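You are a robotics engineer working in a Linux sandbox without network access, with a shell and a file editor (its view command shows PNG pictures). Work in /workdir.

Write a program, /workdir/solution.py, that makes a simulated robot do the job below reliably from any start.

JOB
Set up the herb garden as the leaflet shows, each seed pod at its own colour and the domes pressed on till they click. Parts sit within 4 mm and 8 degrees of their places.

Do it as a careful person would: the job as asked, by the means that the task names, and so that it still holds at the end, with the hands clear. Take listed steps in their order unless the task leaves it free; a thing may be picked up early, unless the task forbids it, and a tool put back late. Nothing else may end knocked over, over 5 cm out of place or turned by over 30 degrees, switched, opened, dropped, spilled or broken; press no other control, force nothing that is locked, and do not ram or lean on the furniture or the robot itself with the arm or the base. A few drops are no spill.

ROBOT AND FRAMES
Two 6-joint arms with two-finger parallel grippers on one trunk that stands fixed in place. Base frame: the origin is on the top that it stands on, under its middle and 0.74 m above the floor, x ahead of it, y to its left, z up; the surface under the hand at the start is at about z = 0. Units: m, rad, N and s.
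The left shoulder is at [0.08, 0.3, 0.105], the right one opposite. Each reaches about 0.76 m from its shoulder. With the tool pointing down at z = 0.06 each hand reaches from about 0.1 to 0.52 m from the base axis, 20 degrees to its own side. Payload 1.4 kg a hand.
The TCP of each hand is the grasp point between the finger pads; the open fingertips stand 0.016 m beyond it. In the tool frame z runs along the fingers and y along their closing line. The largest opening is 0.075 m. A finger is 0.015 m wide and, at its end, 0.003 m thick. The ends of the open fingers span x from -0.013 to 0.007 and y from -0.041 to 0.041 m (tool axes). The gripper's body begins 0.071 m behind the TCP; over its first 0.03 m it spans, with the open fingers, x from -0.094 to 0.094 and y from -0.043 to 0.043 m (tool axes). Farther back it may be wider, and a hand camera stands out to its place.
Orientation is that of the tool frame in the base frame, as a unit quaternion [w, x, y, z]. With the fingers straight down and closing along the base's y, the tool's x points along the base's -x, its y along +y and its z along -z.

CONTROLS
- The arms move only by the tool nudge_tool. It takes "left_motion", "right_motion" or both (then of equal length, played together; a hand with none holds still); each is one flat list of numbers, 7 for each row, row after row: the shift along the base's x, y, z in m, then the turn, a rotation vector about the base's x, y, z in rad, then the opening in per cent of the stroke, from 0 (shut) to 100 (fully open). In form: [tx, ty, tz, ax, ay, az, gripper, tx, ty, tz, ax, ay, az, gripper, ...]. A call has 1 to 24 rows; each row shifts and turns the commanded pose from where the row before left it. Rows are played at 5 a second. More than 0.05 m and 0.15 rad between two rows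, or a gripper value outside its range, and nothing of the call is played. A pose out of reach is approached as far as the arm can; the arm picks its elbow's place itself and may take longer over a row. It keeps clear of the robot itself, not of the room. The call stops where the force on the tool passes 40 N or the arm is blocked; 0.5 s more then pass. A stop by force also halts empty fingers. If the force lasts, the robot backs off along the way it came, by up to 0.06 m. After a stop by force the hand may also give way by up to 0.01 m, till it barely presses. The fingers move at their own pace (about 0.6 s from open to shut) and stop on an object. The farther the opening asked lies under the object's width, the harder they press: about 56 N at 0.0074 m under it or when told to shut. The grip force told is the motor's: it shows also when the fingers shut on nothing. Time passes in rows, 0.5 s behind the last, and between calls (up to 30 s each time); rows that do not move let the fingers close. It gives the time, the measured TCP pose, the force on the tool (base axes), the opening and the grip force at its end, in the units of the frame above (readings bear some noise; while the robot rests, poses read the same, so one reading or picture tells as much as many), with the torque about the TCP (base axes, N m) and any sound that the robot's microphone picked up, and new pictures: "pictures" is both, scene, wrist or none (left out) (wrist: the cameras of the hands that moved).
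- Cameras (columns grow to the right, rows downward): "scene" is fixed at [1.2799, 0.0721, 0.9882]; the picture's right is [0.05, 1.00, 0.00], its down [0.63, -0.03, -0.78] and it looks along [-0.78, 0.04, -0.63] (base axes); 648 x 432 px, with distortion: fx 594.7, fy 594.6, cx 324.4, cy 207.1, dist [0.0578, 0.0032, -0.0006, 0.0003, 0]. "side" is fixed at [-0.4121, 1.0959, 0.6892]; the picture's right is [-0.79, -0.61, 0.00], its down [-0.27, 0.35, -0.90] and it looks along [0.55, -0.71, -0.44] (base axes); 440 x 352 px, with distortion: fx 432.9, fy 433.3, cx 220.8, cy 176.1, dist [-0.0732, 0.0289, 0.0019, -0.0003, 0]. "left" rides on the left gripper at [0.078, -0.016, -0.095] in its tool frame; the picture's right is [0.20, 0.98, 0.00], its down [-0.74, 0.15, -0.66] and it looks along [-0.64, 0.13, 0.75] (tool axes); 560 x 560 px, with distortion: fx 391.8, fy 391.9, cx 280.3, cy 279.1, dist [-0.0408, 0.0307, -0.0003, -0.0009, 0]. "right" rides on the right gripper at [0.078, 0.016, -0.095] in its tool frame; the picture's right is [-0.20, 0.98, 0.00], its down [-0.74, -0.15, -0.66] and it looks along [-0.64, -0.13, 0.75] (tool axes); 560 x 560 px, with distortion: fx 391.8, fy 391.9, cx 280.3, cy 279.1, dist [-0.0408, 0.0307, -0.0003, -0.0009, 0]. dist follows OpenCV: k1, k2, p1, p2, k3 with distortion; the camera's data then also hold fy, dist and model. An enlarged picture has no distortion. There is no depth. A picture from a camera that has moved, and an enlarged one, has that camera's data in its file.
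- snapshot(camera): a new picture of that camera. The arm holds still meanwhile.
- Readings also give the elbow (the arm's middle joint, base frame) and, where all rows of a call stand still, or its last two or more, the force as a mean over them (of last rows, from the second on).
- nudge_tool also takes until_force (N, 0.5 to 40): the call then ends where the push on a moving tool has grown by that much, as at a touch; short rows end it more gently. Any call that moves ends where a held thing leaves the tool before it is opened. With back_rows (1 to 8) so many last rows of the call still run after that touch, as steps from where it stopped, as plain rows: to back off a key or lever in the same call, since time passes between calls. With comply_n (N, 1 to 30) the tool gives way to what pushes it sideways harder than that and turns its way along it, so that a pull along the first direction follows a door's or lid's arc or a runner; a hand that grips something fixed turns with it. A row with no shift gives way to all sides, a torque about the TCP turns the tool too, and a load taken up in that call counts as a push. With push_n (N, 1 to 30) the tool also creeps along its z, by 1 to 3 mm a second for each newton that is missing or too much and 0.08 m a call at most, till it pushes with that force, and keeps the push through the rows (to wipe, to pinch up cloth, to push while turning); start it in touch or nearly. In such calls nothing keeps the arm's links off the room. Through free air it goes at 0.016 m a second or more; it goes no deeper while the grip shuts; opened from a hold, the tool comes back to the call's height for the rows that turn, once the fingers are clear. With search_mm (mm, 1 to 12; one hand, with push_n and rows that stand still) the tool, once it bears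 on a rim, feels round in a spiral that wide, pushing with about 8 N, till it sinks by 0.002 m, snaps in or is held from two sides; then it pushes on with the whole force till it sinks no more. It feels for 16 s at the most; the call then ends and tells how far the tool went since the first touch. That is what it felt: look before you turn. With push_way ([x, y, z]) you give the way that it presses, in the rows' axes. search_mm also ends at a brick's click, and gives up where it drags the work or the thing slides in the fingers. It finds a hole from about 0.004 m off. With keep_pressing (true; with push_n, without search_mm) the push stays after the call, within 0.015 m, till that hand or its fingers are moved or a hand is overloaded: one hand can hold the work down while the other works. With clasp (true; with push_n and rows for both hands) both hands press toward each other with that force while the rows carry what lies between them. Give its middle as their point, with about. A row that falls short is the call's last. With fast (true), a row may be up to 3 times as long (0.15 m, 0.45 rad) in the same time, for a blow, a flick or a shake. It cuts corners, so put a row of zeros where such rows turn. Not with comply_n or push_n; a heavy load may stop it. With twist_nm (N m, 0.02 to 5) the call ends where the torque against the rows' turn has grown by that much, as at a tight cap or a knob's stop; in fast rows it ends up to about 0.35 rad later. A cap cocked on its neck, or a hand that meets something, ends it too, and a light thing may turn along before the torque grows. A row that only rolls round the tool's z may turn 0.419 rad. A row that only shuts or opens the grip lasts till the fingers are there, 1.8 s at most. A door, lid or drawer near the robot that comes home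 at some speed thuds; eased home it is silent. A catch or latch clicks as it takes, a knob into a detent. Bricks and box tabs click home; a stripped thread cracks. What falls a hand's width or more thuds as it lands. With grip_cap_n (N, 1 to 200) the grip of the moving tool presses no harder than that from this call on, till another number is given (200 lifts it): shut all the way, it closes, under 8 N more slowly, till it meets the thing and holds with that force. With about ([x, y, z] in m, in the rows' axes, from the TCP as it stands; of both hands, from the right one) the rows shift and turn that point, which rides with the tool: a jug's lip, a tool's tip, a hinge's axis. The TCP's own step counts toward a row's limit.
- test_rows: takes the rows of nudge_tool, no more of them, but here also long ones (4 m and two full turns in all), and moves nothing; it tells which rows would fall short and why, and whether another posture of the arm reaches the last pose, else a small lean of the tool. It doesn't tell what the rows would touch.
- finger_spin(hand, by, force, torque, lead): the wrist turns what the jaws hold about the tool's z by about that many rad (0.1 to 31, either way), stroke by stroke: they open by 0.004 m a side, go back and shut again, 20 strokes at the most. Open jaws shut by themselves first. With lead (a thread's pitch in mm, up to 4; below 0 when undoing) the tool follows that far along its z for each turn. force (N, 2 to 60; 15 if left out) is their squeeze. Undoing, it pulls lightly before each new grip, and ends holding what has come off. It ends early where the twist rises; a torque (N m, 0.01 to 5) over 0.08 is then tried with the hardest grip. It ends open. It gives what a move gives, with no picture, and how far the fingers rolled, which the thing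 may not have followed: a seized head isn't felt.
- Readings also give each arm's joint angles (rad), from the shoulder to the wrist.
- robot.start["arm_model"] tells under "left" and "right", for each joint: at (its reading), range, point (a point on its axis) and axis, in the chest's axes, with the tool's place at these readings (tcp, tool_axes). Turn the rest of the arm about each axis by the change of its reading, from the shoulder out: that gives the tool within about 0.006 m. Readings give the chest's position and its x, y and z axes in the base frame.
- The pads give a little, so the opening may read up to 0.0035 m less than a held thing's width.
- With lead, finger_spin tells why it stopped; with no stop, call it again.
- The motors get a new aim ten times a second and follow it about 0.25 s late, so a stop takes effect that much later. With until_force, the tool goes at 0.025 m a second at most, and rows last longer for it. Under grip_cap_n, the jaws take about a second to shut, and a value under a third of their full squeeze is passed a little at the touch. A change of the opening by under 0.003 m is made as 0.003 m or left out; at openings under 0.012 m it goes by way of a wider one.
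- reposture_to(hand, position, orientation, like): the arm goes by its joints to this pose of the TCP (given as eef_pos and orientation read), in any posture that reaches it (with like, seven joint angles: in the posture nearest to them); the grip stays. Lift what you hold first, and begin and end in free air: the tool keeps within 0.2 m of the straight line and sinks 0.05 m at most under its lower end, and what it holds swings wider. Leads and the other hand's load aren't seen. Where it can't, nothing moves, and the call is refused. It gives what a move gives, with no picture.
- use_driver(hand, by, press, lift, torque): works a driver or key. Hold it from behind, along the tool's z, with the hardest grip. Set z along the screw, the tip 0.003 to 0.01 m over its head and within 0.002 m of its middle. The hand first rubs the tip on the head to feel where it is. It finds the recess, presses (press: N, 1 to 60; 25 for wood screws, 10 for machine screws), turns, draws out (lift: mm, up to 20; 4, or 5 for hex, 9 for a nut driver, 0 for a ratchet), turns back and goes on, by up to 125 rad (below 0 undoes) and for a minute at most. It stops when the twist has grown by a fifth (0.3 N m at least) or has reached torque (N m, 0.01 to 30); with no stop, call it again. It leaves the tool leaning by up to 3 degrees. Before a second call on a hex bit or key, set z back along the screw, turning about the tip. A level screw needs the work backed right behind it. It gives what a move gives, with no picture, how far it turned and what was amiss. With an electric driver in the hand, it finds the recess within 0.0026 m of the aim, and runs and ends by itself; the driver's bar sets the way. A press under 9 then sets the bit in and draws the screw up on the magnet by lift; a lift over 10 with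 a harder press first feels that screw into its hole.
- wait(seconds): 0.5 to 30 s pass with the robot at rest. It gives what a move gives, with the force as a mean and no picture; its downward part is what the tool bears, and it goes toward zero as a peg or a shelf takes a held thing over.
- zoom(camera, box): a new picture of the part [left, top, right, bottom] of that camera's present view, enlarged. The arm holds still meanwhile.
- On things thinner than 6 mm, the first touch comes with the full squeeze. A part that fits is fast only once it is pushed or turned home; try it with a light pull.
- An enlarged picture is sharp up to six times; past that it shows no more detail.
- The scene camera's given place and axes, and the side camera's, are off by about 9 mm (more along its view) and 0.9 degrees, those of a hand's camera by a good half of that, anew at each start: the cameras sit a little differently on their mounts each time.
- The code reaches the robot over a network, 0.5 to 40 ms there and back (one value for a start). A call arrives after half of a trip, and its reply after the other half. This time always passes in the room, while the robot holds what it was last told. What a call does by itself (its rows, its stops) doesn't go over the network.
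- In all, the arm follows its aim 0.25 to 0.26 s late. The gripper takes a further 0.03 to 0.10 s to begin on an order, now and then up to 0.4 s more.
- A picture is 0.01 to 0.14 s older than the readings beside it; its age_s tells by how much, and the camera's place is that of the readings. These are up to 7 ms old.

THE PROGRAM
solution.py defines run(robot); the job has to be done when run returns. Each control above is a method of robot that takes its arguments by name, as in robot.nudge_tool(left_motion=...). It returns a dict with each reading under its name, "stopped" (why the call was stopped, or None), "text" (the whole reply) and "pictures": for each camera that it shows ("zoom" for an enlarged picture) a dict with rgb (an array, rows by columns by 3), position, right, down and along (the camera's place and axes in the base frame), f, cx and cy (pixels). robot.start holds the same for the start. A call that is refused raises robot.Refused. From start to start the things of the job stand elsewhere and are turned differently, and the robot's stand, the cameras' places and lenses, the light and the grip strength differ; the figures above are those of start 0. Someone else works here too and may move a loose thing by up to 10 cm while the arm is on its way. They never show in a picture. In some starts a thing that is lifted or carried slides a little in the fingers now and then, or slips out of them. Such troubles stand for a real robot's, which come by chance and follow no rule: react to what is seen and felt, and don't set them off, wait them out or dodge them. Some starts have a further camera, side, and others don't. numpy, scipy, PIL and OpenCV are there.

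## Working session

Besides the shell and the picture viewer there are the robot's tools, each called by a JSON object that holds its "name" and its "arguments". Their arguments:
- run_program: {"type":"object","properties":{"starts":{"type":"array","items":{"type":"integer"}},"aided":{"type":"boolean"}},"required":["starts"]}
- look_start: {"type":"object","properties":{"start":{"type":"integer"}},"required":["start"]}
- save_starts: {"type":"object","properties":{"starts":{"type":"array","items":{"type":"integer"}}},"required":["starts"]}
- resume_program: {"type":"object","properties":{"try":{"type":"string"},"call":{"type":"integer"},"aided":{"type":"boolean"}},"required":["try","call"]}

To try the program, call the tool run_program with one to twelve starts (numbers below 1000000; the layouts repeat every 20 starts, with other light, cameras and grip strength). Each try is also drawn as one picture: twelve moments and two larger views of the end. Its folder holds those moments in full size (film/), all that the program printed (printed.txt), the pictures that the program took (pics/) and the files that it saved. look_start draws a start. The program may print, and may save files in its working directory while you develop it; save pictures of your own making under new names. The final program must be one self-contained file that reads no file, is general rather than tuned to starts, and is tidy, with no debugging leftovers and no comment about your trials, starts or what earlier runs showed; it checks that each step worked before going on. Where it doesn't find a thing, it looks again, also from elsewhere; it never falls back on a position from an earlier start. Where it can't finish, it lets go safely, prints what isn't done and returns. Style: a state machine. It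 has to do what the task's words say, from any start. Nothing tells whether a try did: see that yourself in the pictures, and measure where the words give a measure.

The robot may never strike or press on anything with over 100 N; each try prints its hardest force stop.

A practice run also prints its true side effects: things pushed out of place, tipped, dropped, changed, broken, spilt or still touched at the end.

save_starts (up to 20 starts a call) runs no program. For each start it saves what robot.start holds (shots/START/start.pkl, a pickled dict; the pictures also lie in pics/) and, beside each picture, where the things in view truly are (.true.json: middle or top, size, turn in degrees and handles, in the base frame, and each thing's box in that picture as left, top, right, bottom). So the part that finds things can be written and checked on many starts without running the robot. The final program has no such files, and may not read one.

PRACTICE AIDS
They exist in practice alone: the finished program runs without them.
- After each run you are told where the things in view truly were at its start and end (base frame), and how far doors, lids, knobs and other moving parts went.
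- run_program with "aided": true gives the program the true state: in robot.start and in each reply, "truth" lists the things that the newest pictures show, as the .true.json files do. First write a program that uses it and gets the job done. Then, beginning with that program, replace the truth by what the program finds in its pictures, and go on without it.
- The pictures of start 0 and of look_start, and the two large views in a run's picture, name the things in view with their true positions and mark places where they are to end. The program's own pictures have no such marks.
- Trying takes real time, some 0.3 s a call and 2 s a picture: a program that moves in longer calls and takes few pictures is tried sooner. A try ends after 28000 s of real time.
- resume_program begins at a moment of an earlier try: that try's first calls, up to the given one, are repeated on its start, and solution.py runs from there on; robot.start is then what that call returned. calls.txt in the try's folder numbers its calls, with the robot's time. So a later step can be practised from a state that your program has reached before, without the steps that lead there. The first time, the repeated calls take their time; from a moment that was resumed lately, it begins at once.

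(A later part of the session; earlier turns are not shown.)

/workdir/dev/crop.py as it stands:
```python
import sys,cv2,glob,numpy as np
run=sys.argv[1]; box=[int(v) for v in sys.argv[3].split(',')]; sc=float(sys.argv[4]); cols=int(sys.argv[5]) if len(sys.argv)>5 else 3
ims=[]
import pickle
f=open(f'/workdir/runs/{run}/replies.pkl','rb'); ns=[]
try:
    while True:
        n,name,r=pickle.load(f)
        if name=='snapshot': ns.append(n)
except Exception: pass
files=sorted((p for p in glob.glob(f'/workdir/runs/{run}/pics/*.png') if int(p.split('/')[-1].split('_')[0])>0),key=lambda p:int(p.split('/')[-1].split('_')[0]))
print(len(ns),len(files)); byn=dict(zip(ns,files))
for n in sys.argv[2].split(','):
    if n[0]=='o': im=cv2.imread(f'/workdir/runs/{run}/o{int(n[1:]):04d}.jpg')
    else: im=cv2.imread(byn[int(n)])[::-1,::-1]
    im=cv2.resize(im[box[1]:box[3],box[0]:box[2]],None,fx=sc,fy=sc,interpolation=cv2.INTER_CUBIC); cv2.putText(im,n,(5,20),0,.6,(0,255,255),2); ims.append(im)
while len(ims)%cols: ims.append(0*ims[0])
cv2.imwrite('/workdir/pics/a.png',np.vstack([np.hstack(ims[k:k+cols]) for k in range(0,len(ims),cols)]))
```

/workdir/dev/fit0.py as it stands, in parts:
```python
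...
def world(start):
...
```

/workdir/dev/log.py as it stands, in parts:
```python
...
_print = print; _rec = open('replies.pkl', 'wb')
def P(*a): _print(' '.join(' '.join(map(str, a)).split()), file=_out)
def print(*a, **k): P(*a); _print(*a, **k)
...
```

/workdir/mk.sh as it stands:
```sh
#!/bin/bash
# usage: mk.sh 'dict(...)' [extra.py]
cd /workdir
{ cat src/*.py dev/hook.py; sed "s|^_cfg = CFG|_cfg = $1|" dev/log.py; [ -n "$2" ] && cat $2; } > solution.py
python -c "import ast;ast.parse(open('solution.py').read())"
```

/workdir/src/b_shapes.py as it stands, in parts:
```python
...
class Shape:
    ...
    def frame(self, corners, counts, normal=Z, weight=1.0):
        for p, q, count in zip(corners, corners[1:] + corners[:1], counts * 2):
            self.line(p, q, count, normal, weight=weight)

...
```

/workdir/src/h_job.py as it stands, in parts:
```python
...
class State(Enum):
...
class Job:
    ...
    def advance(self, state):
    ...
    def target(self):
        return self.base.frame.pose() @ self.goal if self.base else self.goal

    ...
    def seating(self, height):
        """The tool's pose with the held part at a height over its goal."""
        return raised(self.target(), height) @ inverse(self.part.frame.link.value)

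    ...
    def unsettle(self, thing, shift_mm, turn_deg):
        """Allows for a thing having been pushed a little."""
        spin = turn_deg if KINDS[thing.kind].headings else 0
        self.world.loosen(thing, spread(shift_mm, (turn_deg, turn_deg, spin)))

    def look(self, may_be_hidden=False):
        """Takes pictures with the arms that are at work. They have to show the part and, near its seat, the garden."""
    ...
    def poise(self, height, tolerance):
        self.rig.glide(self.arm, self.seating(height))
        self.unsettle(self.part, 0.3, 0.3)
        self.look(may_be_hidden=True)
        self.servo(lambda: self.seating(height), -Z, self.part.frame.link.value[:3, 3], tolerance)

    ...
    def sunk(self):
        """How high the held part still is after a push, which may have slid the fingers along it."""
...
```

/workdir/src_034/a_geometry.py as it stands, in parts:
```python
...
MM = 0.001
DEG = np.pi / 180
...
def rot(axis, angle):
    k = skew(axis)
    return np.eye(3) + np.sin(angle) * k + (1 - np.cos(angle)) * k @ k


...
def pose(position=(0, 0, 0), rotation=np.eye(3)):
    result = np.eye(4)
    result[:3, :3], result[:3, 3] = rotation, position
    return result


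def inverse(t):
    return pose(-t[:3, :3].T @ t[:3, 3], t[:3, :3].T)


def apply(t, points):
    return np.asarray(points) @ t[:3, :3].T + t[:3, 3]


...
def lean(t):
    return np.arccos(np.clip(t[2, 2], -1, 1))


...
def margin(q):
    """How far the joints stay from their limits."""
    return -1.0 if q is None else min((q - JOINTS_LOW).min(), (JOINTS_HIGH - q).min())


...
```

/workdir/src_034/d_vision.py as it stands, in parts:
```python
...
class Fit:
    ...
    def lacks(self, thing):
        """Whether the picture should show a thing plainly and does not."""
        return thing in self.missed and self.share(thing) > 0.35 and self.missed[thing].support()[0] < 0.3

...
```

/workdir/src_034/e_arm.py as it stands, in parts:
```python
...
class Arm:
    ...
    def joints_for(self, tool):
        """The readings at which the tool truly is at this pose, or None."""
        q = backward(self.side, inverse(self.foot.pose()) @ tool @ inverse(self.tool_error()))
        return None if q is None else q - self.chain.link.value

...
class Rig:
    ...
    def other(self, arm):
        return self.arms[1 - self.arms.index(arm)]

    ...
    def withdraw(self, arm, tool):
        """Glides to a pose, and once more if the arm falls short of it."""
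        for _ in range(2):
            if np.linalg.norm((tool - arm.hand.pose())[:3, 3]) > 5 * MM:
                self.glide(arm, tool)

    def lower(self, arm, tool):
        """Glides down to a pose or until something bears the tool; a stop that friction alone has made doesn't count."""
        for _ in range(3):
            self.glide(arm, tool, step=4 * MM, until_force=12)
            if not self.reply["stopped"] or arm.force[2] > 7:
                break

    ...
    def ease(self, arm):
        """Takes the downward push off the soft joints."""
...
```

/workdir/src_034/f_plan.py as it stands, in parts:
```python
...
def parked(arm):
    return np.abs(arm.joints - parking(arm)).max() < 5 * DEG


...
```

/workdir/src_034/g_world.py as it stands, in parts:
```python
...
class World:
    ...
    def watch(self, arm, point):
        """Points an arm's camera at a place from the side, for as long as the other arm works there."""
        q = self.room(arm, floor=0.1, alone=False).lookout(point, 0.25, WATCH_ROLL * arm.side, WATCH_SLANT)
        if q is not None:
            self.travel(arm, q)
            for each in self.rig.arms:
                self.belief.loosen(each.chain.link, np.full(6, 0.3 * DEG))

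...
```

View /workdir/pics/a.png

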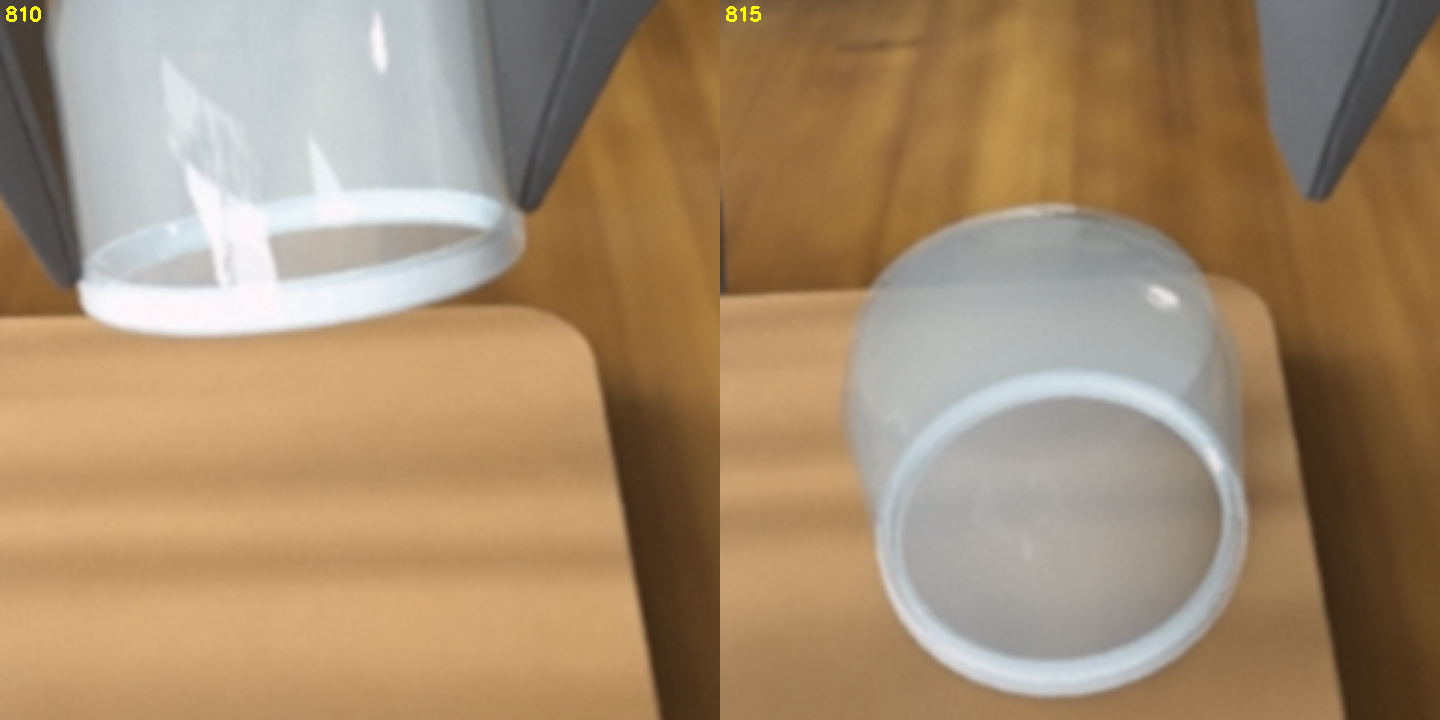

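```bash
cd /workdir && cat > dev/x10.py <<'EOF'


def extra(job):
    s = job.steps
    job.steps = [s[0], s[2], s[4], s[6], s[8], s[10], s[12], s[14]]
    state = State.SURVEY
    tr = open('trials.txt', 'w', buffering=1)
    def note(tag, k=0, **more):
        T = job.rig.robot.__dict__.get('truth') or []
        T = T['things'] if isinstance(T, dict) else T
        d, p = job.part.frame.pose(), job.base.frame.pose()
        def near(name, at):
            c = [t for t in T if t['name'] == name and np.linalg.norm(np.array(t['centre']) - at) < .025]
            return c[0] if c else None
        cd, cp = apply(d, 21 * MM * Z), apply(p, 29 * MM * Z)
        cam = job.arm.camera.pose()[:3, 3]; cam2 = job.rig.other(job.arm).camera.pose()[:3, 3]
        rel = inverse(job.target()) @ d
        _print(json.dumps(dict(tag=tag, k=k, n=job.rig.robot.n, dome=s.index(job.step), arm=job.arm.name, est=((cd - cp) * 1e3).round(2).tolist(), rim=((d - job.target())[:3, 3] * 1e3).round(2).tolist(), lean=round(lean(rel) / DEG, 1),
              td=near('pod dome', cd), tp=near('net pot', cp), view=((cd - cam) * 1e3).round().tolist(), view2=((cd - cam2) * 1e3).round().tolist(), parked=bool(parked(job.rig.other(job.arm))), F=job.arm.force.tolist(), **more)), file=tr)
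    for dome in (s[12], s[14]):
        while not (state is State.SLIP_ON and job.step is dome):
            P(state.name, job.rig.robot.n); state = job.advance(state)
            if state is State.DONE: return True
        arm, rig, part, goal = job.arm, job.rig, job.part, job.goal
        try:
            note('single')
            job.world.watch(rig.other(arm), job.target()[:3, 3])
            job.look(True); note('double')
            for k, yaw in enumerate((0, 0, 0, 9, 9, 18, 18, -9, -9, 0)):
                job.goal = goal @ pose(rotation=rot(Z, yaw * DEG))
                if min(margin(arm.joints_for(job.seating(h))) for h in (0, .02)) < .03: job.goal = goal
                n = rig.robot.n; job.poise(17 * MM, 0.7 * MM)
                if job.look(True).lacks(job.base): P('POT GONE?')
                note('poised', k, calls=rig.robot.n - n); c = rig.clicks
                rig.lower(arm, job.seating(5 * MM)); h = job.sunk()
                note('lowered', k)
                if rig.clicks > c: dome.clicked = True; break
                rig.ease(arm); rig.withdraw(arm, job.seating(19 * MM)); job.unsettle(part, 0.5, 1)
            state = State.RELEASE if dome.clicked else State.ALIGN
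        except Trouble as t:
            P('BENCH TROUBLE', repr(t)); job.trouble = t; state = State.RECOVER
        while job.step is dome and state is not State.DONE:
            P(state.name, job.rig.robot.n); state = job.advance(State.FINISH if job.step.setbacks > 3 else state)
    return True
EOF
./mk.sh "dict(draw=1,save=())" dev/x10.py; sleep 200; cat /tmp/t6.txt
```

```text
031_start101 17
031_start104 17
031_start108 17
031_start112 17
031_start114 17
031_start116 17
034_start122 17
034_start125 17
```

{"name": "run_program", "arguments": {"starts": [147,150,155,112], "aided": true}}

```text
start 147: the program ran to its end; ended at 972 s after 772 calls; force stops 0; side effects: none; picture: runs/036_start147/film.png
truly, at the start (base frame, m): herb garden tank middle [0.349, 0.16, 0.053], turned -90.0 degrees; water pump middle [0.463, -0.06, 0.043], turned -90.0 degrees; growing deck middle [0.325, 0.407, 0.03], turned 2.0 degrees; water gauge middle [0.463, -0.15, 0.039], turned -90.0 degrees; net pot middle [0.385, -0.042, 0.033], turned -90.0 degrees; basil seed pod middle [0.309, -0.166, 0.036], turned -90.0 degrees; net pot middle [0.385, -0.104, 0.033], turned -90.0 degrees; thyme seed pod middle [0.309, -0.042, 0.036], turned -90.0 degrees; net pot middle [0.385, -0.166, 0.033], turned -90.0 degrees; dill seed pod middle [0.309, -0.228, 0.036], turned -90.0 degrees; net pot middle [0.385, -0.228, 0.033], turned -90.0 degrees; chive seed pod middle [0.309, -0.104, 0.036], turned -90.0 degrees; lamp post middle [0.463, -0.228, 0.077], turned -90.0 degrees; grow lamp middle [0.32, 0.541, 0.033], turned -178.0 degrees; pod dome middle [0.235, -0.042, 0.037], turned -90.0 degrees; pod dome middle [0.235, -0.104, 0.037], turned -90.0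 degrees
truly, at the end (base frame, m): herb garden tank middle [0.349, 0.16, 0.053], turned -90.0 degrees; water pump middle [0.463, -0.06, 0.043], turned -90.0 degrees; growing deck middle [0.335, 0.159, 0.08], turned -90.0 degrees; water gauge middle [0.463, -0.15, 0.039], turned -90.0 degrees; net pot middle [0.317, 0.255, 0.059], turned -2.0 degrees; basil seed pod middle [0.317, 0.254, 0.066], turned -35.0 degrees; net pot middle [0.318, 0.126, 0.059], turned -125.0 degrees; thyme seed pod middle [0.309, -0.042, 0.036], turned -90.0 degrees; net pot middle [0.385, -0.166, 0.033], turned -90.0 degrees; dill seed pod middle [0.319, 0.125, 0.066], turned -129.0 degrees; net pot middle [0.385, -0.228, 0.033], turned -90.0 degrees; chive seed pod middle [0.309, -0.104, 0.036], turned -90.0 degrees; lamp post middle [0.463, -0.228, 0.077], turned -90.0 degrees; grow lamp middle [0.32, 0.541, 0.033], turned -178.0 degrees; pod dome middle [0.317, 0.255, 0.097], turned -15.0 degrees; pod dome middle [0.318, 0.126, 0.097], turned -30.0 degrees
The herb garden is set up.

start 150: the program ran to its end; ended at 999 s after 763 calls; force stops 0; side effects: none; picture: runs/036_start150/film.png
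truly, at the start (base frame, m): herb garden tank middle [0.353, 0.152, 0.053], turned -87.0 degrees; water pump middle [0.463, -0.06, 0.043], turned -90.0 degrees; growing deck middle [0.321, 0.406, 0.03], turned -4.0 degrees; water gauge middle [0.463, -0.15, 0.039], turned -90.0 degrees; net pot middle [0.385, -0.042, 0.033], turned -90.0 degrees; basil seed pod middle [0.309, -0.166, 0.036], turned -90.0 degrees; net pot middle [0.385, -0.104, 0.033], turned -90.0 degrees; thyme seed pod middle [0.309, -0.042, 0.036], turned -90.0 degrees; net pot middle [0.385, -0.166, 0.033], turned -90.0 degrees; dill seed pod middle [0.309, -0.228, 0.036], turned -90.0 degrees; net pot middle [0.385, -0.228, 0.033], turned -90.0 degrees; chive seed pod middle [0.309, -0.104, 0.036], turned -90.0 degrees; lamp post middle [0.463, -0.228, 0.077], turned -90.0 degrees; grow lamp middle [0.329, 0.54, 0.033], turned 176.0 degrees; pod dome middle [0.235, -0.042, 0.037], turned -90.0 degrees; pod dome middle [0.235, -0.104, 0.037], turned -90.0 degrees
truly, at the end (base frame, m): herb garden tank middle [0.353, 0.152, 0.053], turned -87.0 degrees; water pump middle [0.463, -0.06, 0.043], turned -90.0 degrees; growing deck middle [0.339, 0.151, 0.08], turned -87.0 degrees; water gauge middle [0.463, -0.15, 0.039], turned -90.0 degrees; net pot middle [0.317, 0.247, 0.059], turned -78.0 degrees; basil seed pod middle [0.317, 0.248, 0.066], turned -35.0 degrees; net pot middle [0.325, 0.118, 0.059], turned -77.0 degrees; thyme seed pod middle [0.309, -0.042, 0.036], turned -90.0 degrees; net pot middle [0.385, -0.166, 0.033], turned -90.0 degrees; dill seed pod middle [0.324, 0.117, 0.066], turned -48.0 degrees; net pot middle [0.385, -0.228, 0.033], turned -90.0 degrees; chive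 seed pod middle [0.309, -0.104, 0.036], turned -90.0 degrees; lamp post middle [0.463, -0.228, 0.077], turned -90.0 degrees; grow lamp middle [0.329, 0.54, 0.033], turned 176.0 degrees; pod dome middle [0.317, 0.247, 0.097], turned -27.0 degrees; pod dome middle [0.325, 0.118, 0.097], turned -29.0 degrees
The herb garden is set up.

start 155: the program ran to its end; ended at 1183 s after 862 calls; force stops 0; side effects: none; picture: runs/036_start155/film.png
truly, at the start (base frame, m): herb garden tank middle [0.312, 0.158, 0.053], turned -89.0 degrees; water pump middle [0.463, -0.06, 0.043], turned -90.0 degrees; growing deck middle [0.324, 0.385, 0.03], turned 0.0 degrees; water gauge middle [0.463, -0.15, 0.039], turned -90.0 degrees; net pot middle [0.385, -0.042, 0.033], turned -90.0 degrees; basil seed pod middle [0.309, -0.166, 0.036], turned -90.0 degrees; net pot middle [0.385, -0.104, 0.033], turned -90.0 degrees; thyme seed pod middle [0.309, -0.042, 0.036], turned -90.0 degrees; net pot middle [0.385, -0.166, 0.033], turned -90.0 degrees; dill seed pod middle [0.309, -0.228, 0.036], turned -90.0 degrees; net pot middle [0.385, -0.228, 0.033], turned -90.0 degrees; chive seed pod middle [0.309, -0.104, 0.036], turned -90.0 degrees; lamp post middle [0.463, -0.228, 0.077], turned -90.0 degrees; grow lamp middle [0.324, 0.519, 0.033], turned -180.0 degrees; pod dome middle [0.235, -0.042, 0.037], turned -90.0 degrees; pod dome middle [0.235, -0.104, 0.037], turned -90.0 degrees
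truly, at the end (base frame, m): herb garden tank middle [0.312, 0.158, 0.053], turned -89.0 degrees; water pump middle [0.463, -0.06, 0.043], turned -90.0 degrees; growing deck middle [0.297, 0.158, 0.08], turned -89.0 degrees; water gauge middle [0.463, -0.15, 0.039], turned -90.0 degrees; net pot middle [0.279, 0.253, 0.059], turned -77.0 degrees; basil seed pod middle [0.28, 0.253, 0.066], turned -41.0 degrees; net pot middle [0.281, 0.125, 0.059], turned -68.0 degrees; thyme seed pod middle [0.309, -0.042, 0.036], turned -90.0 degrees; net pot middle [0.385, -0.166, 0.033], turned -90.0 degrees; dill seed pod middle [0.282, 0.126, 0.066], turned -32.0 degrees; net pot middle [0.385, -0.228, 0.033], turned -90.0 degrees; chive seed pod middle [0.309, -0.104, 0.036], turned -90.0 degrees; lamp post middle [0.463, -0.228, 0.077], turned -90.0 degrees; grow lamp middle [0.324, 0.519, 0.033], turned -180.0 degrees; pod dome middle [0.279, 0.253, 0.097], turned -27.0 degrees; pod dome middle [0.12, 0.159, 0.021], turned -118.0 degrees
The herb garden is set up.

start 112: the program ran to its end; ended at 903 s after 708 calls; force stops 0; side effects: none; picture: runs/036_start112/film.png
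truly, at the start (base frame, m): herb garden tank middle [0.325, 0.159, 0.053], turned -95.0 degrees; water pump middle [0.463, -0.06, 0.043], turned -90.0 degrees; growing deck middle [0.337, 0.376, 0.03], turned 1.0 degrees; water gauge middle [0.463, -0.15, 0.039], turned -90.0 degrees; net pot middle [0.385, -0.042, 0.033], turned -90.0 degrees; basil seed pod middle [0.309, -0.166, 0.036], turned -90.0 degrees; net pot middle [0.385, -0.104, 0.033], turned -90.0 degrees; thyme seed pod middle [0.309, -0.042, 0.036], turned -90.0 degrees; net pot middle [0.385, -0.166, 0.033], turned -90.0 degrees; dill seed pod middle [0.309, -0.228, 0.036], turned -90.0 degrees; net pot middle [0.385, -0.228, 0.033], turned -90.0 degrees; chive seed pod middle [0.309, -0.104, 0.036], turned -90.0 degrees; lamp post middle [0.463, -0.228, 0.077], turned -90.0 degrees; grow lamp middle [0.334, 0.511, 0.033], turned -179.0 degrees; pod dome middle [0.235, -0.042, 0.037], turned -90.0 degrees; pod dome middle [0.235, -0.104, 0.037], turned -90.0 degrees
truly, at the end (base frame, m): herb garden tank middle [0.325, 0.159, 0.053], turned -95.0 degrees; water pump middle [0.463, -0.06, 0.043], turned -90.0 degrees; growing deck middle [0.31, 0.159, 0.08], turned -95.0 degrees; water gauge middle [0.463, -0.15, 0.039], turned -90.0 degrees; net pot middle [0.302, 0.256, 0.059], turned -6.0 degrees; basil seed pod middle [0.301, 0.256, 0.066], turned -29.0 degrees; net pot middle [0.292, 0.128, 0.059], turned -88.0 degrees; thyme seed pod middle [0.309, -0.042, 0.036], turned -90.0 degrees; net pot middle [0.385, -0.166, 0.033], turned -90.0 degrees; dill seed pod middle [0.291, 0.128, 0.066], turned -59.0 degrees; net pot middle [0.385, -0.228, 0.033], turned -90.0 degrees; chive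 seed pod middle [0.309, -0.104, 0.036], turned -90.0 degrees; lamp post middle [0.463, -0.228, 0.077], turned -90.0 degrees; grow lamp middle [0.334, 0.511, 0.033], turned -179.0 degrees; pod dome middle [0.302, 0.256, 0.097], turned -23.0 degrees; pod dome middle [0.292, 0.128, 0.097], turned -37.0 degrees
The herb garden is set up.
```

```bash
cd /workdir && cat > dev/t7.py <<'EOF'
import json,glob,sys,numpy as np
np.set_printoptions(precision=1,suppress=True,linewidth=200,sign=' ',floatmode='fixed')
for f in sorted(glob.glob(f'/workdir/runs/{sys.argv[1]}_*/trials.txt')):
    print(f.split('/')[-2])
    for l in open(f):
        d=json.loads(l)
        if not(d['td'] and d['tp']): print('  ',d['tag'],'no truth',d['rim']); continue
        t=(np.array(d['td']['centre'])-d['tp']['centre'])*1e3; e=np.array(d['est']); v=np.array(d['view'][:2]); v/=np.linalg.norm(v); R=np.array([[v[0],v[1],0],[-v[1],v[0],0],[0,0,1]])
        t[2]-=38.3; e[2]-=38.3
        if d['tag'] in('single','double'): print('  ',d['tag'],d['dome'],d['arm'],'err',R@(e-t),'view',d['view'],d['view2'] if not d['parked'] else 'parked')
        elif d['tag']=='poised': o=f"     {d['k']} n{d['n']} c{d['calls']:2d} est{R@e} true{R@t}"
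        else: print(o,f"-> est{R@e} true{R@t} tilt {d['td']['tilt']},{d['tp']['tilt']} dyaw {d['td']['yaw']-d['tp']['yaw']:.0f}",'OK' if t[2]<8 else '--')
EOF
python dev/t7.py 036
```

```text
036_start112
   single 12 left err [ 1.5  0.4 -1.3] view [89.0, 13.0, -85.0] parked
   double 12 left err [ 1.3  1.2  0.4] view [88.0, 14.0, -84.0] [13.0, 252.0, -120.0]
     0 n236 c10 est[-0.6  0.1 17.2] true[-2.4 -1.6 17.7] -> est[ 0.1 -0.1  8.8] true[-0.4 -2.0  8.7] tilt 4,0 dyaw -4 --
     1 n249 c 8 est[  0.7   1.2  16.3] true[-0.2 -1.0 15.7] -> est[-0.3 -0.1  8.9] true[-0.2 -1.0  8.7] tilt 4,0 dyaw -4 --
     2 n268 c15 est[-0.5  0.5 16.9] true[-1.2 -0.8 16.7] -> est[-1.0 -0.6  9.6] true[-2.4 -1.6 10.7] tilt 4,0 dyaw -4 --
     3 n285 c12 est[-0.2  0.1 16.5] true[-1.3 -0.6 16.7] -> est[-0.6  0.1  8.7] true[-2.6 -1.2  9.7] tilt 4,0 dyaw 3 --
     4 n294 c 5 est[-0.5  0.1 16.0] true[-1.6 -1.5 16.7] -> est[ 0.3  0.1  8.7] true[-1.3 -0.6  9.7] tilt 3,0 dyaw 4 --
     5 n311 c12 est[-0.5  0.1 17.4] true[-1.9 -1.3 17.7] -> est[-0.6 -0.2  8.8] true[-1.0 -1.8  9.7] tilt 4,0 dyaw 11 --
     6 n329 c13 est[-0.1  0.3 15.6] true[-0.5 -0.9 15.7] -> est[-1.0 -1.0 10.4] true[-1.8 -1.3 10.7] tilt 4,0 dyaw 11 --
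     7 n345 c11 est[-0.8  0.3 17.2] true[-1.1 -2.0 16.7] -> est[-1.0 -1.2  5.8] true[-0.0 -1.0  5.7] tilt 3,0 dyaw -16 OK
   poised no truth [-0.01, 0.66, 16.59]
   lowered no truth [0.4, 0.02, 8.1]
   poised no truth [-0.37, -0.04, 17.41]
   lowered no truth [0.18, 0.04, 8.46]
   single no truth [-0.36, 0.63, 17.46]
   double no truth [-0.96, 0.96, 17.64]
   poised no truth [0.05, 0.27, 17.43]
   lowered no truth [-0.16, -0.08, 9.76]
   poised no truth [0.89, 5.27, 13.63]
   lowered no truth [-0.26, -4.19, 14.91]
   poised no truth [-0.24, 0.0, 16.98]
   lowered no truth [-0.25, 0.1, 9.64]
   poised no truth [0.58, 0.31, 16.14]
   lowered no truth [-0.17, -0.13, 9.53]
   poised no truth [0.84, 0.35, 15.83]
   lowered no truth [0.18, 0.39, 8.68]
   poised no truth [-2.49, -5.59, 19.27]
   lowered no truth [-0.76, -2.29, 12.88]
   poised no truth [0.58, 0.34, 16.25]
   lowered no truth [0.2, -0.82, 11.72]
   poised no truth [-0.28, -0.27, 15.47]
   lowered no truth [-0.37, 0.27, 10.4]
   poised no truth [0.04, 0.31, 17.52]
   lowered no truth [-0.11, 0.15, 10.19]
   poised no truth [0.58, 0.18, 17.72]
   lowered no truth [-0.92, -1.01, 11.17]
036_start147
   single 12 left err [ 0.7  1.1 -1.4] view [92.0, -5.0, -98.0] parked
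   double 12 left err [-0.0  1.5 -0.3] view [92.0, -4.0, -97.0] [16.0, 251.0, -120.0]
     0 n211 c16 est[-0.8  0.2 16.3] true[-1.1 -2.0 16.7] -> est[-0.5 -0.2  8.7] true[-1.0 -2.0  8.7] tilt 4,0 dyaw -13 --
     1 n223 c 8 est[-0.5  0.2 15.9] true[-0.0 -1.0 15.7] -> est[-0.8  0.4  7.0] true[-1.0 -1.0  8.7] tilt 4,0 dyaw -15 --
     2 n241 c14 est[-0.3  0.3 16.9] true[-1.0  0.0 16.7] -> est[-1.9 -0.7  7.3] true[-1.0 -1.0  7.7] tilt 4,0 dyaw -14 OK
     3 n254 c 9 est[-0.2  0.6 17.2] true[ 1.0 -0.2 16.7] -> est[-0.1  1.2 12.8] true[  0.0   0.0  13.7] tilt 4,0 dyaw -7 --
     4 n276 c17 est[  0.2   0.1  17.2] true[-0.2 -1.0 17.7] -> est[-0.5 -0.0  8.4] true[-1.1 -0.8  8.7] tilt 4,0 dyaw -6 --
     5 n295 c14 est[-0.4 -0.5 17.5] true[-1.0 -2.8 17.7] -> est[-1.4 -0.6  9.4] true[-1.9 -2.5 10.7] tilt 4,0 dyaw -8 --
     6 n316 c16 est[ 0.1 -0.2 17.0] true[-0.7 -1.9 16.7] -> est[-0.6 -1.4  9.7] true[-0.9 -2.8 10.7] tilt 4,1 dyaw -8 --
     7 n332 c11 est[-0.4  0.1 18.2] true[-0.8 -1.2 18.7] -> est[-0.5 -0.1  8.9] true[-0.8 -1.2  9.7] tilt 3,0 dyaw -37 --
     8 n357 c20 est[-0.9 -1.0 18.6] true[ 0.3 -0.9 18.7] -> est[-0.8 -1.4 13.4] true[ 0.3 -1.0 12.7] tilt 4,0 dyaw -38 --
     9 n367 c 5 est[-1.2 -0.1 16.3] true[  0.0   0.0  15.7] -> est[-0.4  0.7  8.9] true[ 0.9  1.1  8.7] tilt 5,0 dyaw -28 --
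   single 14 left err [-0.3 -0.4 -1.2] view [103.0, -7.0, -95.0] parked
   double 14 left err [ 0.1 -0.3 -1.1] view [103.0, -7.0, -94.0] [45.0, 251.0, -118.0]
     0 n531 c 5 est[  0.5   0.0  14.2] true[  1.0   0.1  15.7] -> est[-0.3 -0.3  9.1] true[ 0.0  0.0  9.7] tilt 1,0 dyaw 65 --
     1 n554 c18 est[  0.1   0.7  17.4] true[  1.0   1.0  16.7] -> est[-0.2  1.4 12.0] true[ 1.0 -1.0 11.7] tilt 3,3 dyaw 63 --
     2 n581 c21 est[-0.4 -1.4 13.7] true[  1.0   1.0  15.7] -> est[ 1.3  3.2  7.9] true[ 1.2  3.4  7.7] tilt 11,0 dyaw 64 OK
     3 n600 c15 est[  0.5   0.5  17.0] true[  0.0   0.0  16.7] -> est[-0.6  1.2 12.2] true[  0.0   0.0  13.7] tilt 5,1 dyaw 75 --
     4 n619 c14 est[  1.3   1.6  14.5] true[  1.2   0.8  15.7] -> est[-0.6  0.1  9.5] true[  0.0   0.0  10.7] tilt 2,0 dyaw 75 --
     5 n646 c23 est[  0.3   0.2  15.1] true[-0.3 -1.0 16.7] -> est[-1.2  0.0 10.7] true[-1.2 -0.7 11.7] tilt 2,0 dyaw 84 --
     6 n659 c 8 est[ 0.4 -0.0 18.0] true[ 0.6 -1.3 17.7] -> est[-1.0 -0.5  8.5] true[-1.3 -0.6  8.7] tilt 4,0 dyaw 84 --
     7 n672 c 8 est[-0.5  0.4 16.3] true[-0.7  2.9  8.7] -> est[-1.6  0.6  9.9] true[-1.4  1.7  8.7] tilt 2,4 dyaw 85 --
     8 n694 c17 est[-0.0  0.7 16.7] true[ 1.2 -0.8 17.7] -> est[-0.4 -1.1  6.8] true[ 0.0  0.0  6.7] tilt 1,0 dyaw 86 OK
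     9 n719 c21 est[  0.5   2.0  19.8] true[  1.5   2.4  19.7] -> est[-0.5  0.3 12.4] true[  0.0   0.0  13.7] tilt 4,0 dyaw 96 --
036_start150
   single 12 left err [ 0.6 -0.1 -1.2] view [86.0, -7.0, -97.0] parked
   double 12 left err [ 0.1  0.8  0.7] view [86.0, -6.0, -95.0] [16.0, 248.0, -125.0]
     0 n222 c19 est[-0.5  0.6 18.4] true[-1.0 -0.0 17.7] -> est[ 0.3  0.2  3.6] true[ 0.0  0.0  3.7] tilt 2,0 dyaw 58 OK
     1 n243 c16 est[-0.1  0.1 15.6] true[ 0.0 -1.0 14.7] -> est[-1.1 -0.6  8.0] true[-1.0 -0.1  7.7] tilt 2,0 dyaw 58 OK
     2 n269 c22 est[-0.4  0.7 16.7] true[  0.0   0.0  15.7] -> est[-0.9 -0.9  8.6] true[-1.0 -0.1  7.7] tilt 3,0 dyaw 58 OK
     3 n294 c21 est[-0.5  1.0 18.1] true[-0.1 -1.0 17.7] -> est[-0.4  0.3  8.5] true[-0.1 -1.0  8.7] tilt 3,0 dyaw 66 --
     4 n307 c 9 est[-0.3  1.2 18.1] true[-1.1 -0.9 17.7] -> est[-0.0 -0.8  8.3] true[-0.1 -1.0  7.7] tilt 3,0 dyaw 64 OK
     5 n325 c14 est[-0.7  2.6 18.1] true[-0.7  1.2 17.7] -> est[-0.4  0.4  9.4] true[-1.2 -0.7  9.7] tilt 3,0 dyaw 73 --
     6 n348 c18 est[-0.8 -0.1 17.1] true[-1.5 -1.7 16.7] -> est[ 0.0  0.7  9.2] true[-0.3 -1.0  9.7] tilt 3,0 dyaw 73 --
     7 n374 c22 est[-1.1  0.2 15.7] true[  0.0   0.0  15.7] -> est[-0.9  0.5  8.0] true[-1.2  0.7  7.7] tilt 2,0 dyaw 46 OK
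     8 n388 c10 est[-0.8  1.5 17.1] true[-0.3  1.0 16.7] -> est[-1.2 -0.3 12.7] true[-1.0 -0.3 12.7] tilt 3,0 dyaw 43 --
     9 n410 c17 est[-1.3  0.4 17.2] true[-1.0 -1.0 16.7] -> est[-1.2  0.1  9.5] true[-1.0 -0.1  8.7] tilt 3,0 dyaw 51 --
   single 14 left err [ 0.7 -0.2 -1.0] view [97.0, -8.0, -87.0] parked
   double 14 left err [-1.3 -0.6 -2.1] view [95.0, -8.0, -88.0] [41.0, 246.0, -120.0]
     0 n502 c19 est[ 0.6 -0.0 17.1] true[  0.0   0.0  17.7] -> est[-0.3 -0.2  9.6] true[-1.0 -0.1  9.7] tilt 2,0 dyaw 45 --
     1 n511 c 5 est[-1.2 -0.6 17.7] true[-0.9 -1.1 16.7] -> est[-1.0 -1.8 10.1] true[-1.9 -2.1 10.7] tilt 4,0 dyaw 45 --
     2 n535 c19 est[  1.1   1.8  19.8] true[  0.7   1.2  20.7] -> est[-0.9 -1.7 11.4] true[-1.8 -2.2 11.7] tilt 1,1 dyaw 45 --
     3 n557 c17 est[  0.5   0.6  15.7] true[  0.0   0.0  15.7] -> est[-1.1 -1.2  6.8] true[-0.1 -1.0  6.7] tilt 3,0 dyaw 54 OK
     4 n575 c14 est[-0.7 -0.1 17.0] true[  0.0   0.0  16.7] -> est[-1.2  0.8 11.7] true[-1.0  0.1 12.7] tilt 4,1 dyaw 53 --
     5 n596 c16 est[ 0.0 -0.9 15.6] true[-0.3 -1.0 16.7] -> est[-1.5 -2.2 10.9] true[-1.7 -2.7 11.7] tilt 2,0 dyaw 62 --
     6 n623 c23 est[-0.8  0.8 16.0] true[-1.0  0.2 16.7] -> est[-1.6 -2.4  8.4] true[-1.2 -0.7  7.7] tilt 4,0 dyaw 62 OK
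     7 n641 c14 est[  0.0   0.2  16.9] true[  0.0   0.0  17.7] -> est[-0.2 -0.5  8.8] true[-1.0 -0.2  9.7] tilt 2,0 dyaw 35 --
     8 n661 c15 est[ 0.1 -0.4 15.8] true[ 0.2 -1.0 16.7] -> est[ 0.0 -1.4 10.7] true[-0.5 -2.2 11.7] tilt 1,0 dyaw 35 --
     9 n681 c15 est[-0.7 -0.6 17.1] true[-1.0 -0.1 16.7] -> est[-0.6 -0.6  8.3] true[-1.0 -1.0  8.7] tilt 4,0 dyaw 44 --
036_start155
   single 12 left err [ 1.2  0.4 -0.7] view [89.0, -4.0, -86.0] parked
   double 12 left err [ 0.4  0.6 -0.5] view [88.0, -4.0, -86.0] [4.0, 249.0, -124.0]
     0 n227 c15 est[  0.5   0.4  15.9] true[  0.0   0.0  15.7] -> est[ 1.0 -1.3 11.1] true[ 1.1 -2.0 11.7] tilt 1,0 dyaw 51 --
     1 n252 c20 est[-0.4 -0.7 17.7] true[-0.0 -2.0 17.7] -> est[-1.2 -0.2  8.3] true[-1.0 -0.0  8.7] tilt 3,0 dyaw 51 --
     2 n266 c10 est[-0.0  0.1 18.0] true[ 1.0 -2.0 17.7] -> est[-1.4  0.0  8.3] true[-1.0 -2.0  8.7] tilt 4,0 dyaw 50 --
     3 n286 c16 est[-0.3  0.4 17.7] true[-1.1 -0.8 17.7] -> est[-1.6 -0.7 10.1] true[-2.2 -1.7 10.7] tilt 4,0 dyaw 59 --
     4 n308 c17 est[-1.2  0.0 17.0] true[-2.3 -1.7 16.7] -> est[-0.5 -1.2 10.0] true[-1.4 -2.8 10.7] tilt 3,1 dyaw 58 --
     5 n336 c23 est[  0.4   1.5  17.0] true[-0.9  0.3 16.7] -> est[-0.6  0.6  8.8] true[-1.2 -0.7  8.7] tilt 3,0 dyaw 67 --
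     6 n350 c10 est[-0.3  0.3 17.0] true[-0.6 -1.9 16.7] -> est[-0.8 -0.7 10.8] true[-1.8 -2.6 10.7] tilt 3,0 dyaw 67 --
     7 n363 c 8 est[-0.4  0.6 17.2] true[  0.0   0.0  16.7] -> est[-1.1  0.6 10.0] true[-1.0 -0.2  9.7] tilt 3,0 dyaw 40 --
     8 n378 c11 est[-0.8  0.6 17.0] true[-1.0 -0.2 16.7] -> est[-0.4  0.9 10.1] true[ 0.0  0.0  9.7] tilt 2,0 dyaw 40 --
     9 n400 c17 est[-0.8  0.1 16.3] true[-1.0 -2.0 15.7] -> est[ 0.3 -1.4 11.8] true[ 0.0 -3.0 11.7] tilt 3,0 dyaw 47 --
   single 14 left err [ 0.7  0.6 -0.7] view [97.0, -4.0, -86.0] parked
   double 14 left err [-0.1  0.6 -0.5] view [96.0, -4.0, -86.0] [25.0, 252.0, -125.0]
     0 n524 c15 est[-0.5  1.4 17.9] true[  0.0   0.0  17.7] -> est[-0.2 -1.3  8.5] true[ 0.0 -1.0  8.7] tilt 3,0 dyaw 45 --
     1 n543 c14 est[  0.0   0.7  16.7] true[-0.1  2.0 17.7] -> est[-1.4  1.7 10.9] true[-1.0  1.0 10.7] tilt 1,2 dyaw 47 --
     2 n570 c22 est[-0.2 -0.6 16.6] true[  0.0   0.0  15.7] -> est[-1.2 -2.9  9.3] true[ 0.0  0.0  7.7] tilt 2,1 dyaw 45 OK
     3 n593 c19 est[ 0.3 -1.1 18.7] true[ 1.0 -0.2 17.7] -> est[-1.6  2.3 11.7] true[-1.8  1.3 12.7] tilt 3,0 dyaw 46 --
     4 n620 c22 est[-0.6  1.1 17.4] true[-0.7  2.1 15.7] -> est[-0.0  3.0 12.3] true[  0.4   2.0  13.7] tilt 4,0 dyaw 47 --
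     5 n639 c14 est[  0.1   0.2  16.4] true[  0.0   0.0  15.7] -> est[-0.2 -0.0  1.1] true[-0.7 -1.9  2.7] tilt 5,0 dyaw 56 OK
     6 n662 c19 est[-0.6 -0.4 15.0] true[  1.3   0.6  13.7] -> est[-1.1 -1.5  9.3] true[ 0.0  0.0  8.7] tilt 2,0 dyaw 55 --
     7 n674 c 8 est[ 0.7 -0.1 16.6] true[  1.0   0.2  17.7] -> est[-0.6 -1.2 10.7] true[-0.8 -1.2 11.7] tilt 2,0 dyaw 28 --
     8 n693 c14 est[  0.1   0.0  16.7] true[  0.0   0.0  17.7] -> est[-0.8 -0.2  4.2] true[-1.0 -0.2  4.7] tilt 2,0 dyaw 29 OK
     9 n714 c17 est[-0.1 -0.8 15.2] true[ 0.0 -1.0 15.7] -> est[-0.2 -0.3  9.0] true[ 0.0 -1.0  9.7] tilt 2,0 dyaw 39 --
```

```bash
cd /workdir && cat > dev/t7.py <<'EOF'
import json,glob,sys,numpy as np
for f in sorted(glob.glob(f'/workdir/runs/{sys.argv[1]}_*/trials.txt')):
    print(f.split('/')[-2],end='')
    for l in open(f):
        d=json.loads(l)
        if not(d['td'] and d['tp']): continue
        h=(d['td']['centre'][2]-d['tp']['centre'][2])*1e3-38.3
        if d['tag'] in('single','double'): print('\n  '*(d['tag']=='single')+f"{d['tag']} {d['lean']}/{d['td']['tilt']}",end=' | ')
        elif d['tag']=='poised': print(f"{d['lean']:.0f}/{d['td']['tilt']}>",end='')
        else: print(f"{d['lean']:.0f}/{d['td']['tilt']} h{h:.0f} F{d['F'][2]:.0f}",end='; ')
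    print()
d=json.loads(open(f).readline()); print(d['td'],d['tp'])
EOF
python dev/t7.py 036; python dev/crop.py 036_start147 o209,o210,o211,o213,o214,o225 0,0,560,560 0.95 3; sed -n '/^ALIGN 1[89]/,/^@225/p' runs/036_start147/log.txt | tail -32 | cut -c1-170
```

```text
036_start112
  single 0.3/1 | double 3.4/1 | 0/3>0/4 h9 F9; 1/2>1/4 h9 F3; 0/4>1/4 h11 F8; 0/3>1/4 h10 F3; 0/3>0/3 h10 F7; 1/5>1/4 h10 F6; 1/5>1/4 h11 F4; 0/3>6/3 h6 F2; 
036_start147
  single 0.1/1 | double 4.4/1 | 0/4>1/4 h9 F3; 1/3>4/4 h9 F1; 0/3>5/4 h8 F2; 0/4>1/4 h14 F5; 0/4>1/4 h9 F4; 1/5>2/4 h11 F6; 1/4>2/4 h11 F9; 0/3>1/3 h10 F7; 1/5>1/4 h13 F8; 0/3>1/5 h9 F7; 
  single 0.2/1 | double 0.3/1 | 0/1>0/1 h10 F3; 1/3>1/3 h12 F10; 16/5>6/11 h8 F2; 1/6>4/5 h14 F7; 5/5>1/2 h11 F4; 4/4>1/2 h12 F4; 0/4>4/4 h9 F4; 1/2>1/2 h9 F7; 1/0>2/1 h7 F1; 6/9>4/4 h14 F2; 
036_start150
  single 0.3/0 | double 3.2/0 | 0/2>1/2 h4 F0; 1/2>4/2 h8 F1; 1/3>4/3 h8 F2; 0/3>1/3 h9 F2; 0/2>4/3 h8 F2; 3/2>2/3 h10 F5; 0/2>1/3 h10 F2; 1/2>2/2 h8 F2; 0/2>1/3 h13 F5; 1/3>1/3 h9 F2; 
  single 0.3/2 | double 11.4/2 | 4/3>0/2 h10 F2; 3/2>3/4 h11 F2; 12/11>0/1 h12 F9; 0/4>5/3 h7 F2; 0/4>2/4 h13 F4; 3/4>1/2 h12 F4; 3/1>10/4 h8 F-3; 0/1>1/2 h10 F7; 0/1>0/1 h12 F5; 4/1>2/4 h9 F3; 
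036_start155
  single 0.1/1 | double 0.2/1 | 0/2>1/1 h12 F9; 4/4>2/3 h9 F2; 1/4>2/4 h9 F2; 0/3>2/4 h11 F4; 0/3>1/3 h11 F9; 1/3>1/3 h9 F3; 1/3>1/3 h11 F4; 0/2>1/3 h10 F4; 0/2>0/2 h10 F9; 1/3>2/3 h12 F5; 
  single 0.4/2 | double 0.3/2 | 3/2>3/3 h9 F3; 0/1>1/1 h11 F10; 3/5>2/2 h8 F3; 2/3>1/3 h13 F-2; 2/3>2/4 h14 F7; 0/5>2/5 h3 F4; 3/5>1/2 h9 F1; 0/1>1/2 h12 F4; 0/1>1/2 h5 F2; 0/2>0/2 h10 F2; 
{'name': 'pod dome', 'centre': [0.28, 0.253, 0.114], 'size': [0.048, 0.048, 0.042], 'yaw': -29.0, 'tilt': 1, 'foot_top_z': [0.092, 0.136]} {'name': 'net pot', 'centre': [0.282, 0.253, 0.059], 'size': [0.048, 0.046, 0.058], 'yaw': -80.0, 'tilt': 0, 'foot_top_z': [0.03, 0.088]}
346 346
ALIGN 188
@189 tank:71/4 dome:87/9 hand [-0.4 0.2 -0.2 0.1 0.3 -0.2] seat [-0.5 -0.6 40.2 0.2 0.1 0. ]
@191 tank:73/3 dome:88/9 hand [-0.5 0.2 -0.2 0.2 0.3 -0.2] seat [-0.3 -0.1 17.3 0.1 0.1 0.1]
@194 tank:74/3 dome:88/9 hand [-0.5 0.2 -0.2 0.2 0.3 -0.2] seat [-0.3 0.2 16.9 0.1 0.2 0.1]
@195 tank:66/3 dome:61/8 hand [ 0.2 1.9 -1.6 4.4 -0.5 -0.6] seat [-0.8 0.4 18.4 -1.7 4. 0.1]
@197 tank:77/3 dome:80/9 hand [-0.8 0.6 0.1 0.9 0.7 -0.2] seat [-0.3 0.9 12.1 2.8 -2.4 -0.2]
@198 tank:69/3 dome:40/7 hand [-0.5 0.7 -0.8 1.2 1.3 -0.3] seat [-0.6 1.4 13.2 3.3 -1.9 -0.2]
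settle [0.6 0.5 1. 0.7]
@203 tank:73/3 dome:86/9 hand [-0.5 0.6 -0.8 1. 1.2 -0.2] seat [ 0.4 -0.3 16.6 -0.1 -0. -0.2]
@204 tank:72/3 dome:63/8 hand [ 0.1 2.1 -1.6 4.2 -0.4 -0.6] seat [ 0.3 -0.3 17.5 -2.5 2.7 -0.2]
settle [1.5 1. 0.2]
@208 tank:77/3 dome:72/9 hand [ 0.2 1.9 -1.4 3.8 0. -0.5] seat [-0.4 0.3 16.3 0.4 -0.2 0.1]
@209 tank:69/3 dome:55/7 hand [ 0.3 1.9 -1.4 3.9 -0.1 -0.5] seat [-0.4 0.3 16.4 0.3 -0.2 0.1]
@210 tank:78/3 dome:73/9 hand [ 0.2 1.8 -1.4 3.6 0. -0.5] seat [-0.4 0.4 16.3 0.5 -0.3 0.1]
@211 tank:71/3 dome:53/7 hand [ 0.3 1.8 -1.4 3.7 -0. -0.5] seat [-0.4 0.4 16.3 0.4 -0.3 0.1]
#212 until_=12 F [ 4 -2 3] w 45.5 g 9 z 113.8
@213 tank:71/3 dome:74/9 hand [ 0.2 1.3 -1.2 2.8 -0.2 -0.4] seat [-0.1 -0.3 8.9 -0.3 -1.4 -0.3]
@214 tank:71/3 dome:49/7 hand [ 0.1 1.3 -1. 2.8 -0.1 -0.4] seat [-0. -0.2 8.7 -0.2 -1.3 -0.3]
@217 tank:74/3 dome:82/9 hand [-0.2 0.8 -0.7 1.6 0.5 -0.3] seat [ 1.4 -2.3 21.8 -0.4 -1.3 0.3]
@218 tank:73/3 dome:55/8 hand [ 0.2 1.9 -0.6 3.6 -0.4 -0.5] seat [ 1.6 -2.3 21.8 -1.7 0.4 0.3]
settle [0.2]
@220 tank:76/3 dome:79/9 hand [-0.1 1.3 -0.8 2.5 0.2 -0.4] seat [-0.2 -0.1 15.6 0.8 -0.5 -0. ]
@221 tank:72/3 dome:55/8 hand [ 0.4 2.1 -1. 3.9 -0.9 -0.6] seat [-0. -0.1 15.8 -0.5 0.5 -0. ]
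@222 tank:75/3 dome:75/9 hand [ 0. 1.4 -1.1 2.8 0.1 -0.4] seat [-0.2 0. 16. 0.7 -0.3 -0.1]
@223 tank:72/3 dome:50/7 hand [ 0.1 1.4 -1.1 2.9 -0.1 -0.4] seat [-0.2 -0. 15.9 0.5 -0.2 -0.1]
#224 until_=12 F [ 4 -2 1] w 45.5 g 8 z 113.1
@225 tank:72/3 dome:73/9 hand [ 0.4 1. -1.6 2.3 -0.7 -0.4] seat [-0. -0.1 8.9 -0.9 -1.1 -0.4]
```

```bash
cd /workdir && python dev/crop.py 036_start147 o194,194,o195,195 190,250,400,480 3.4 2
```

```text
346 346
```

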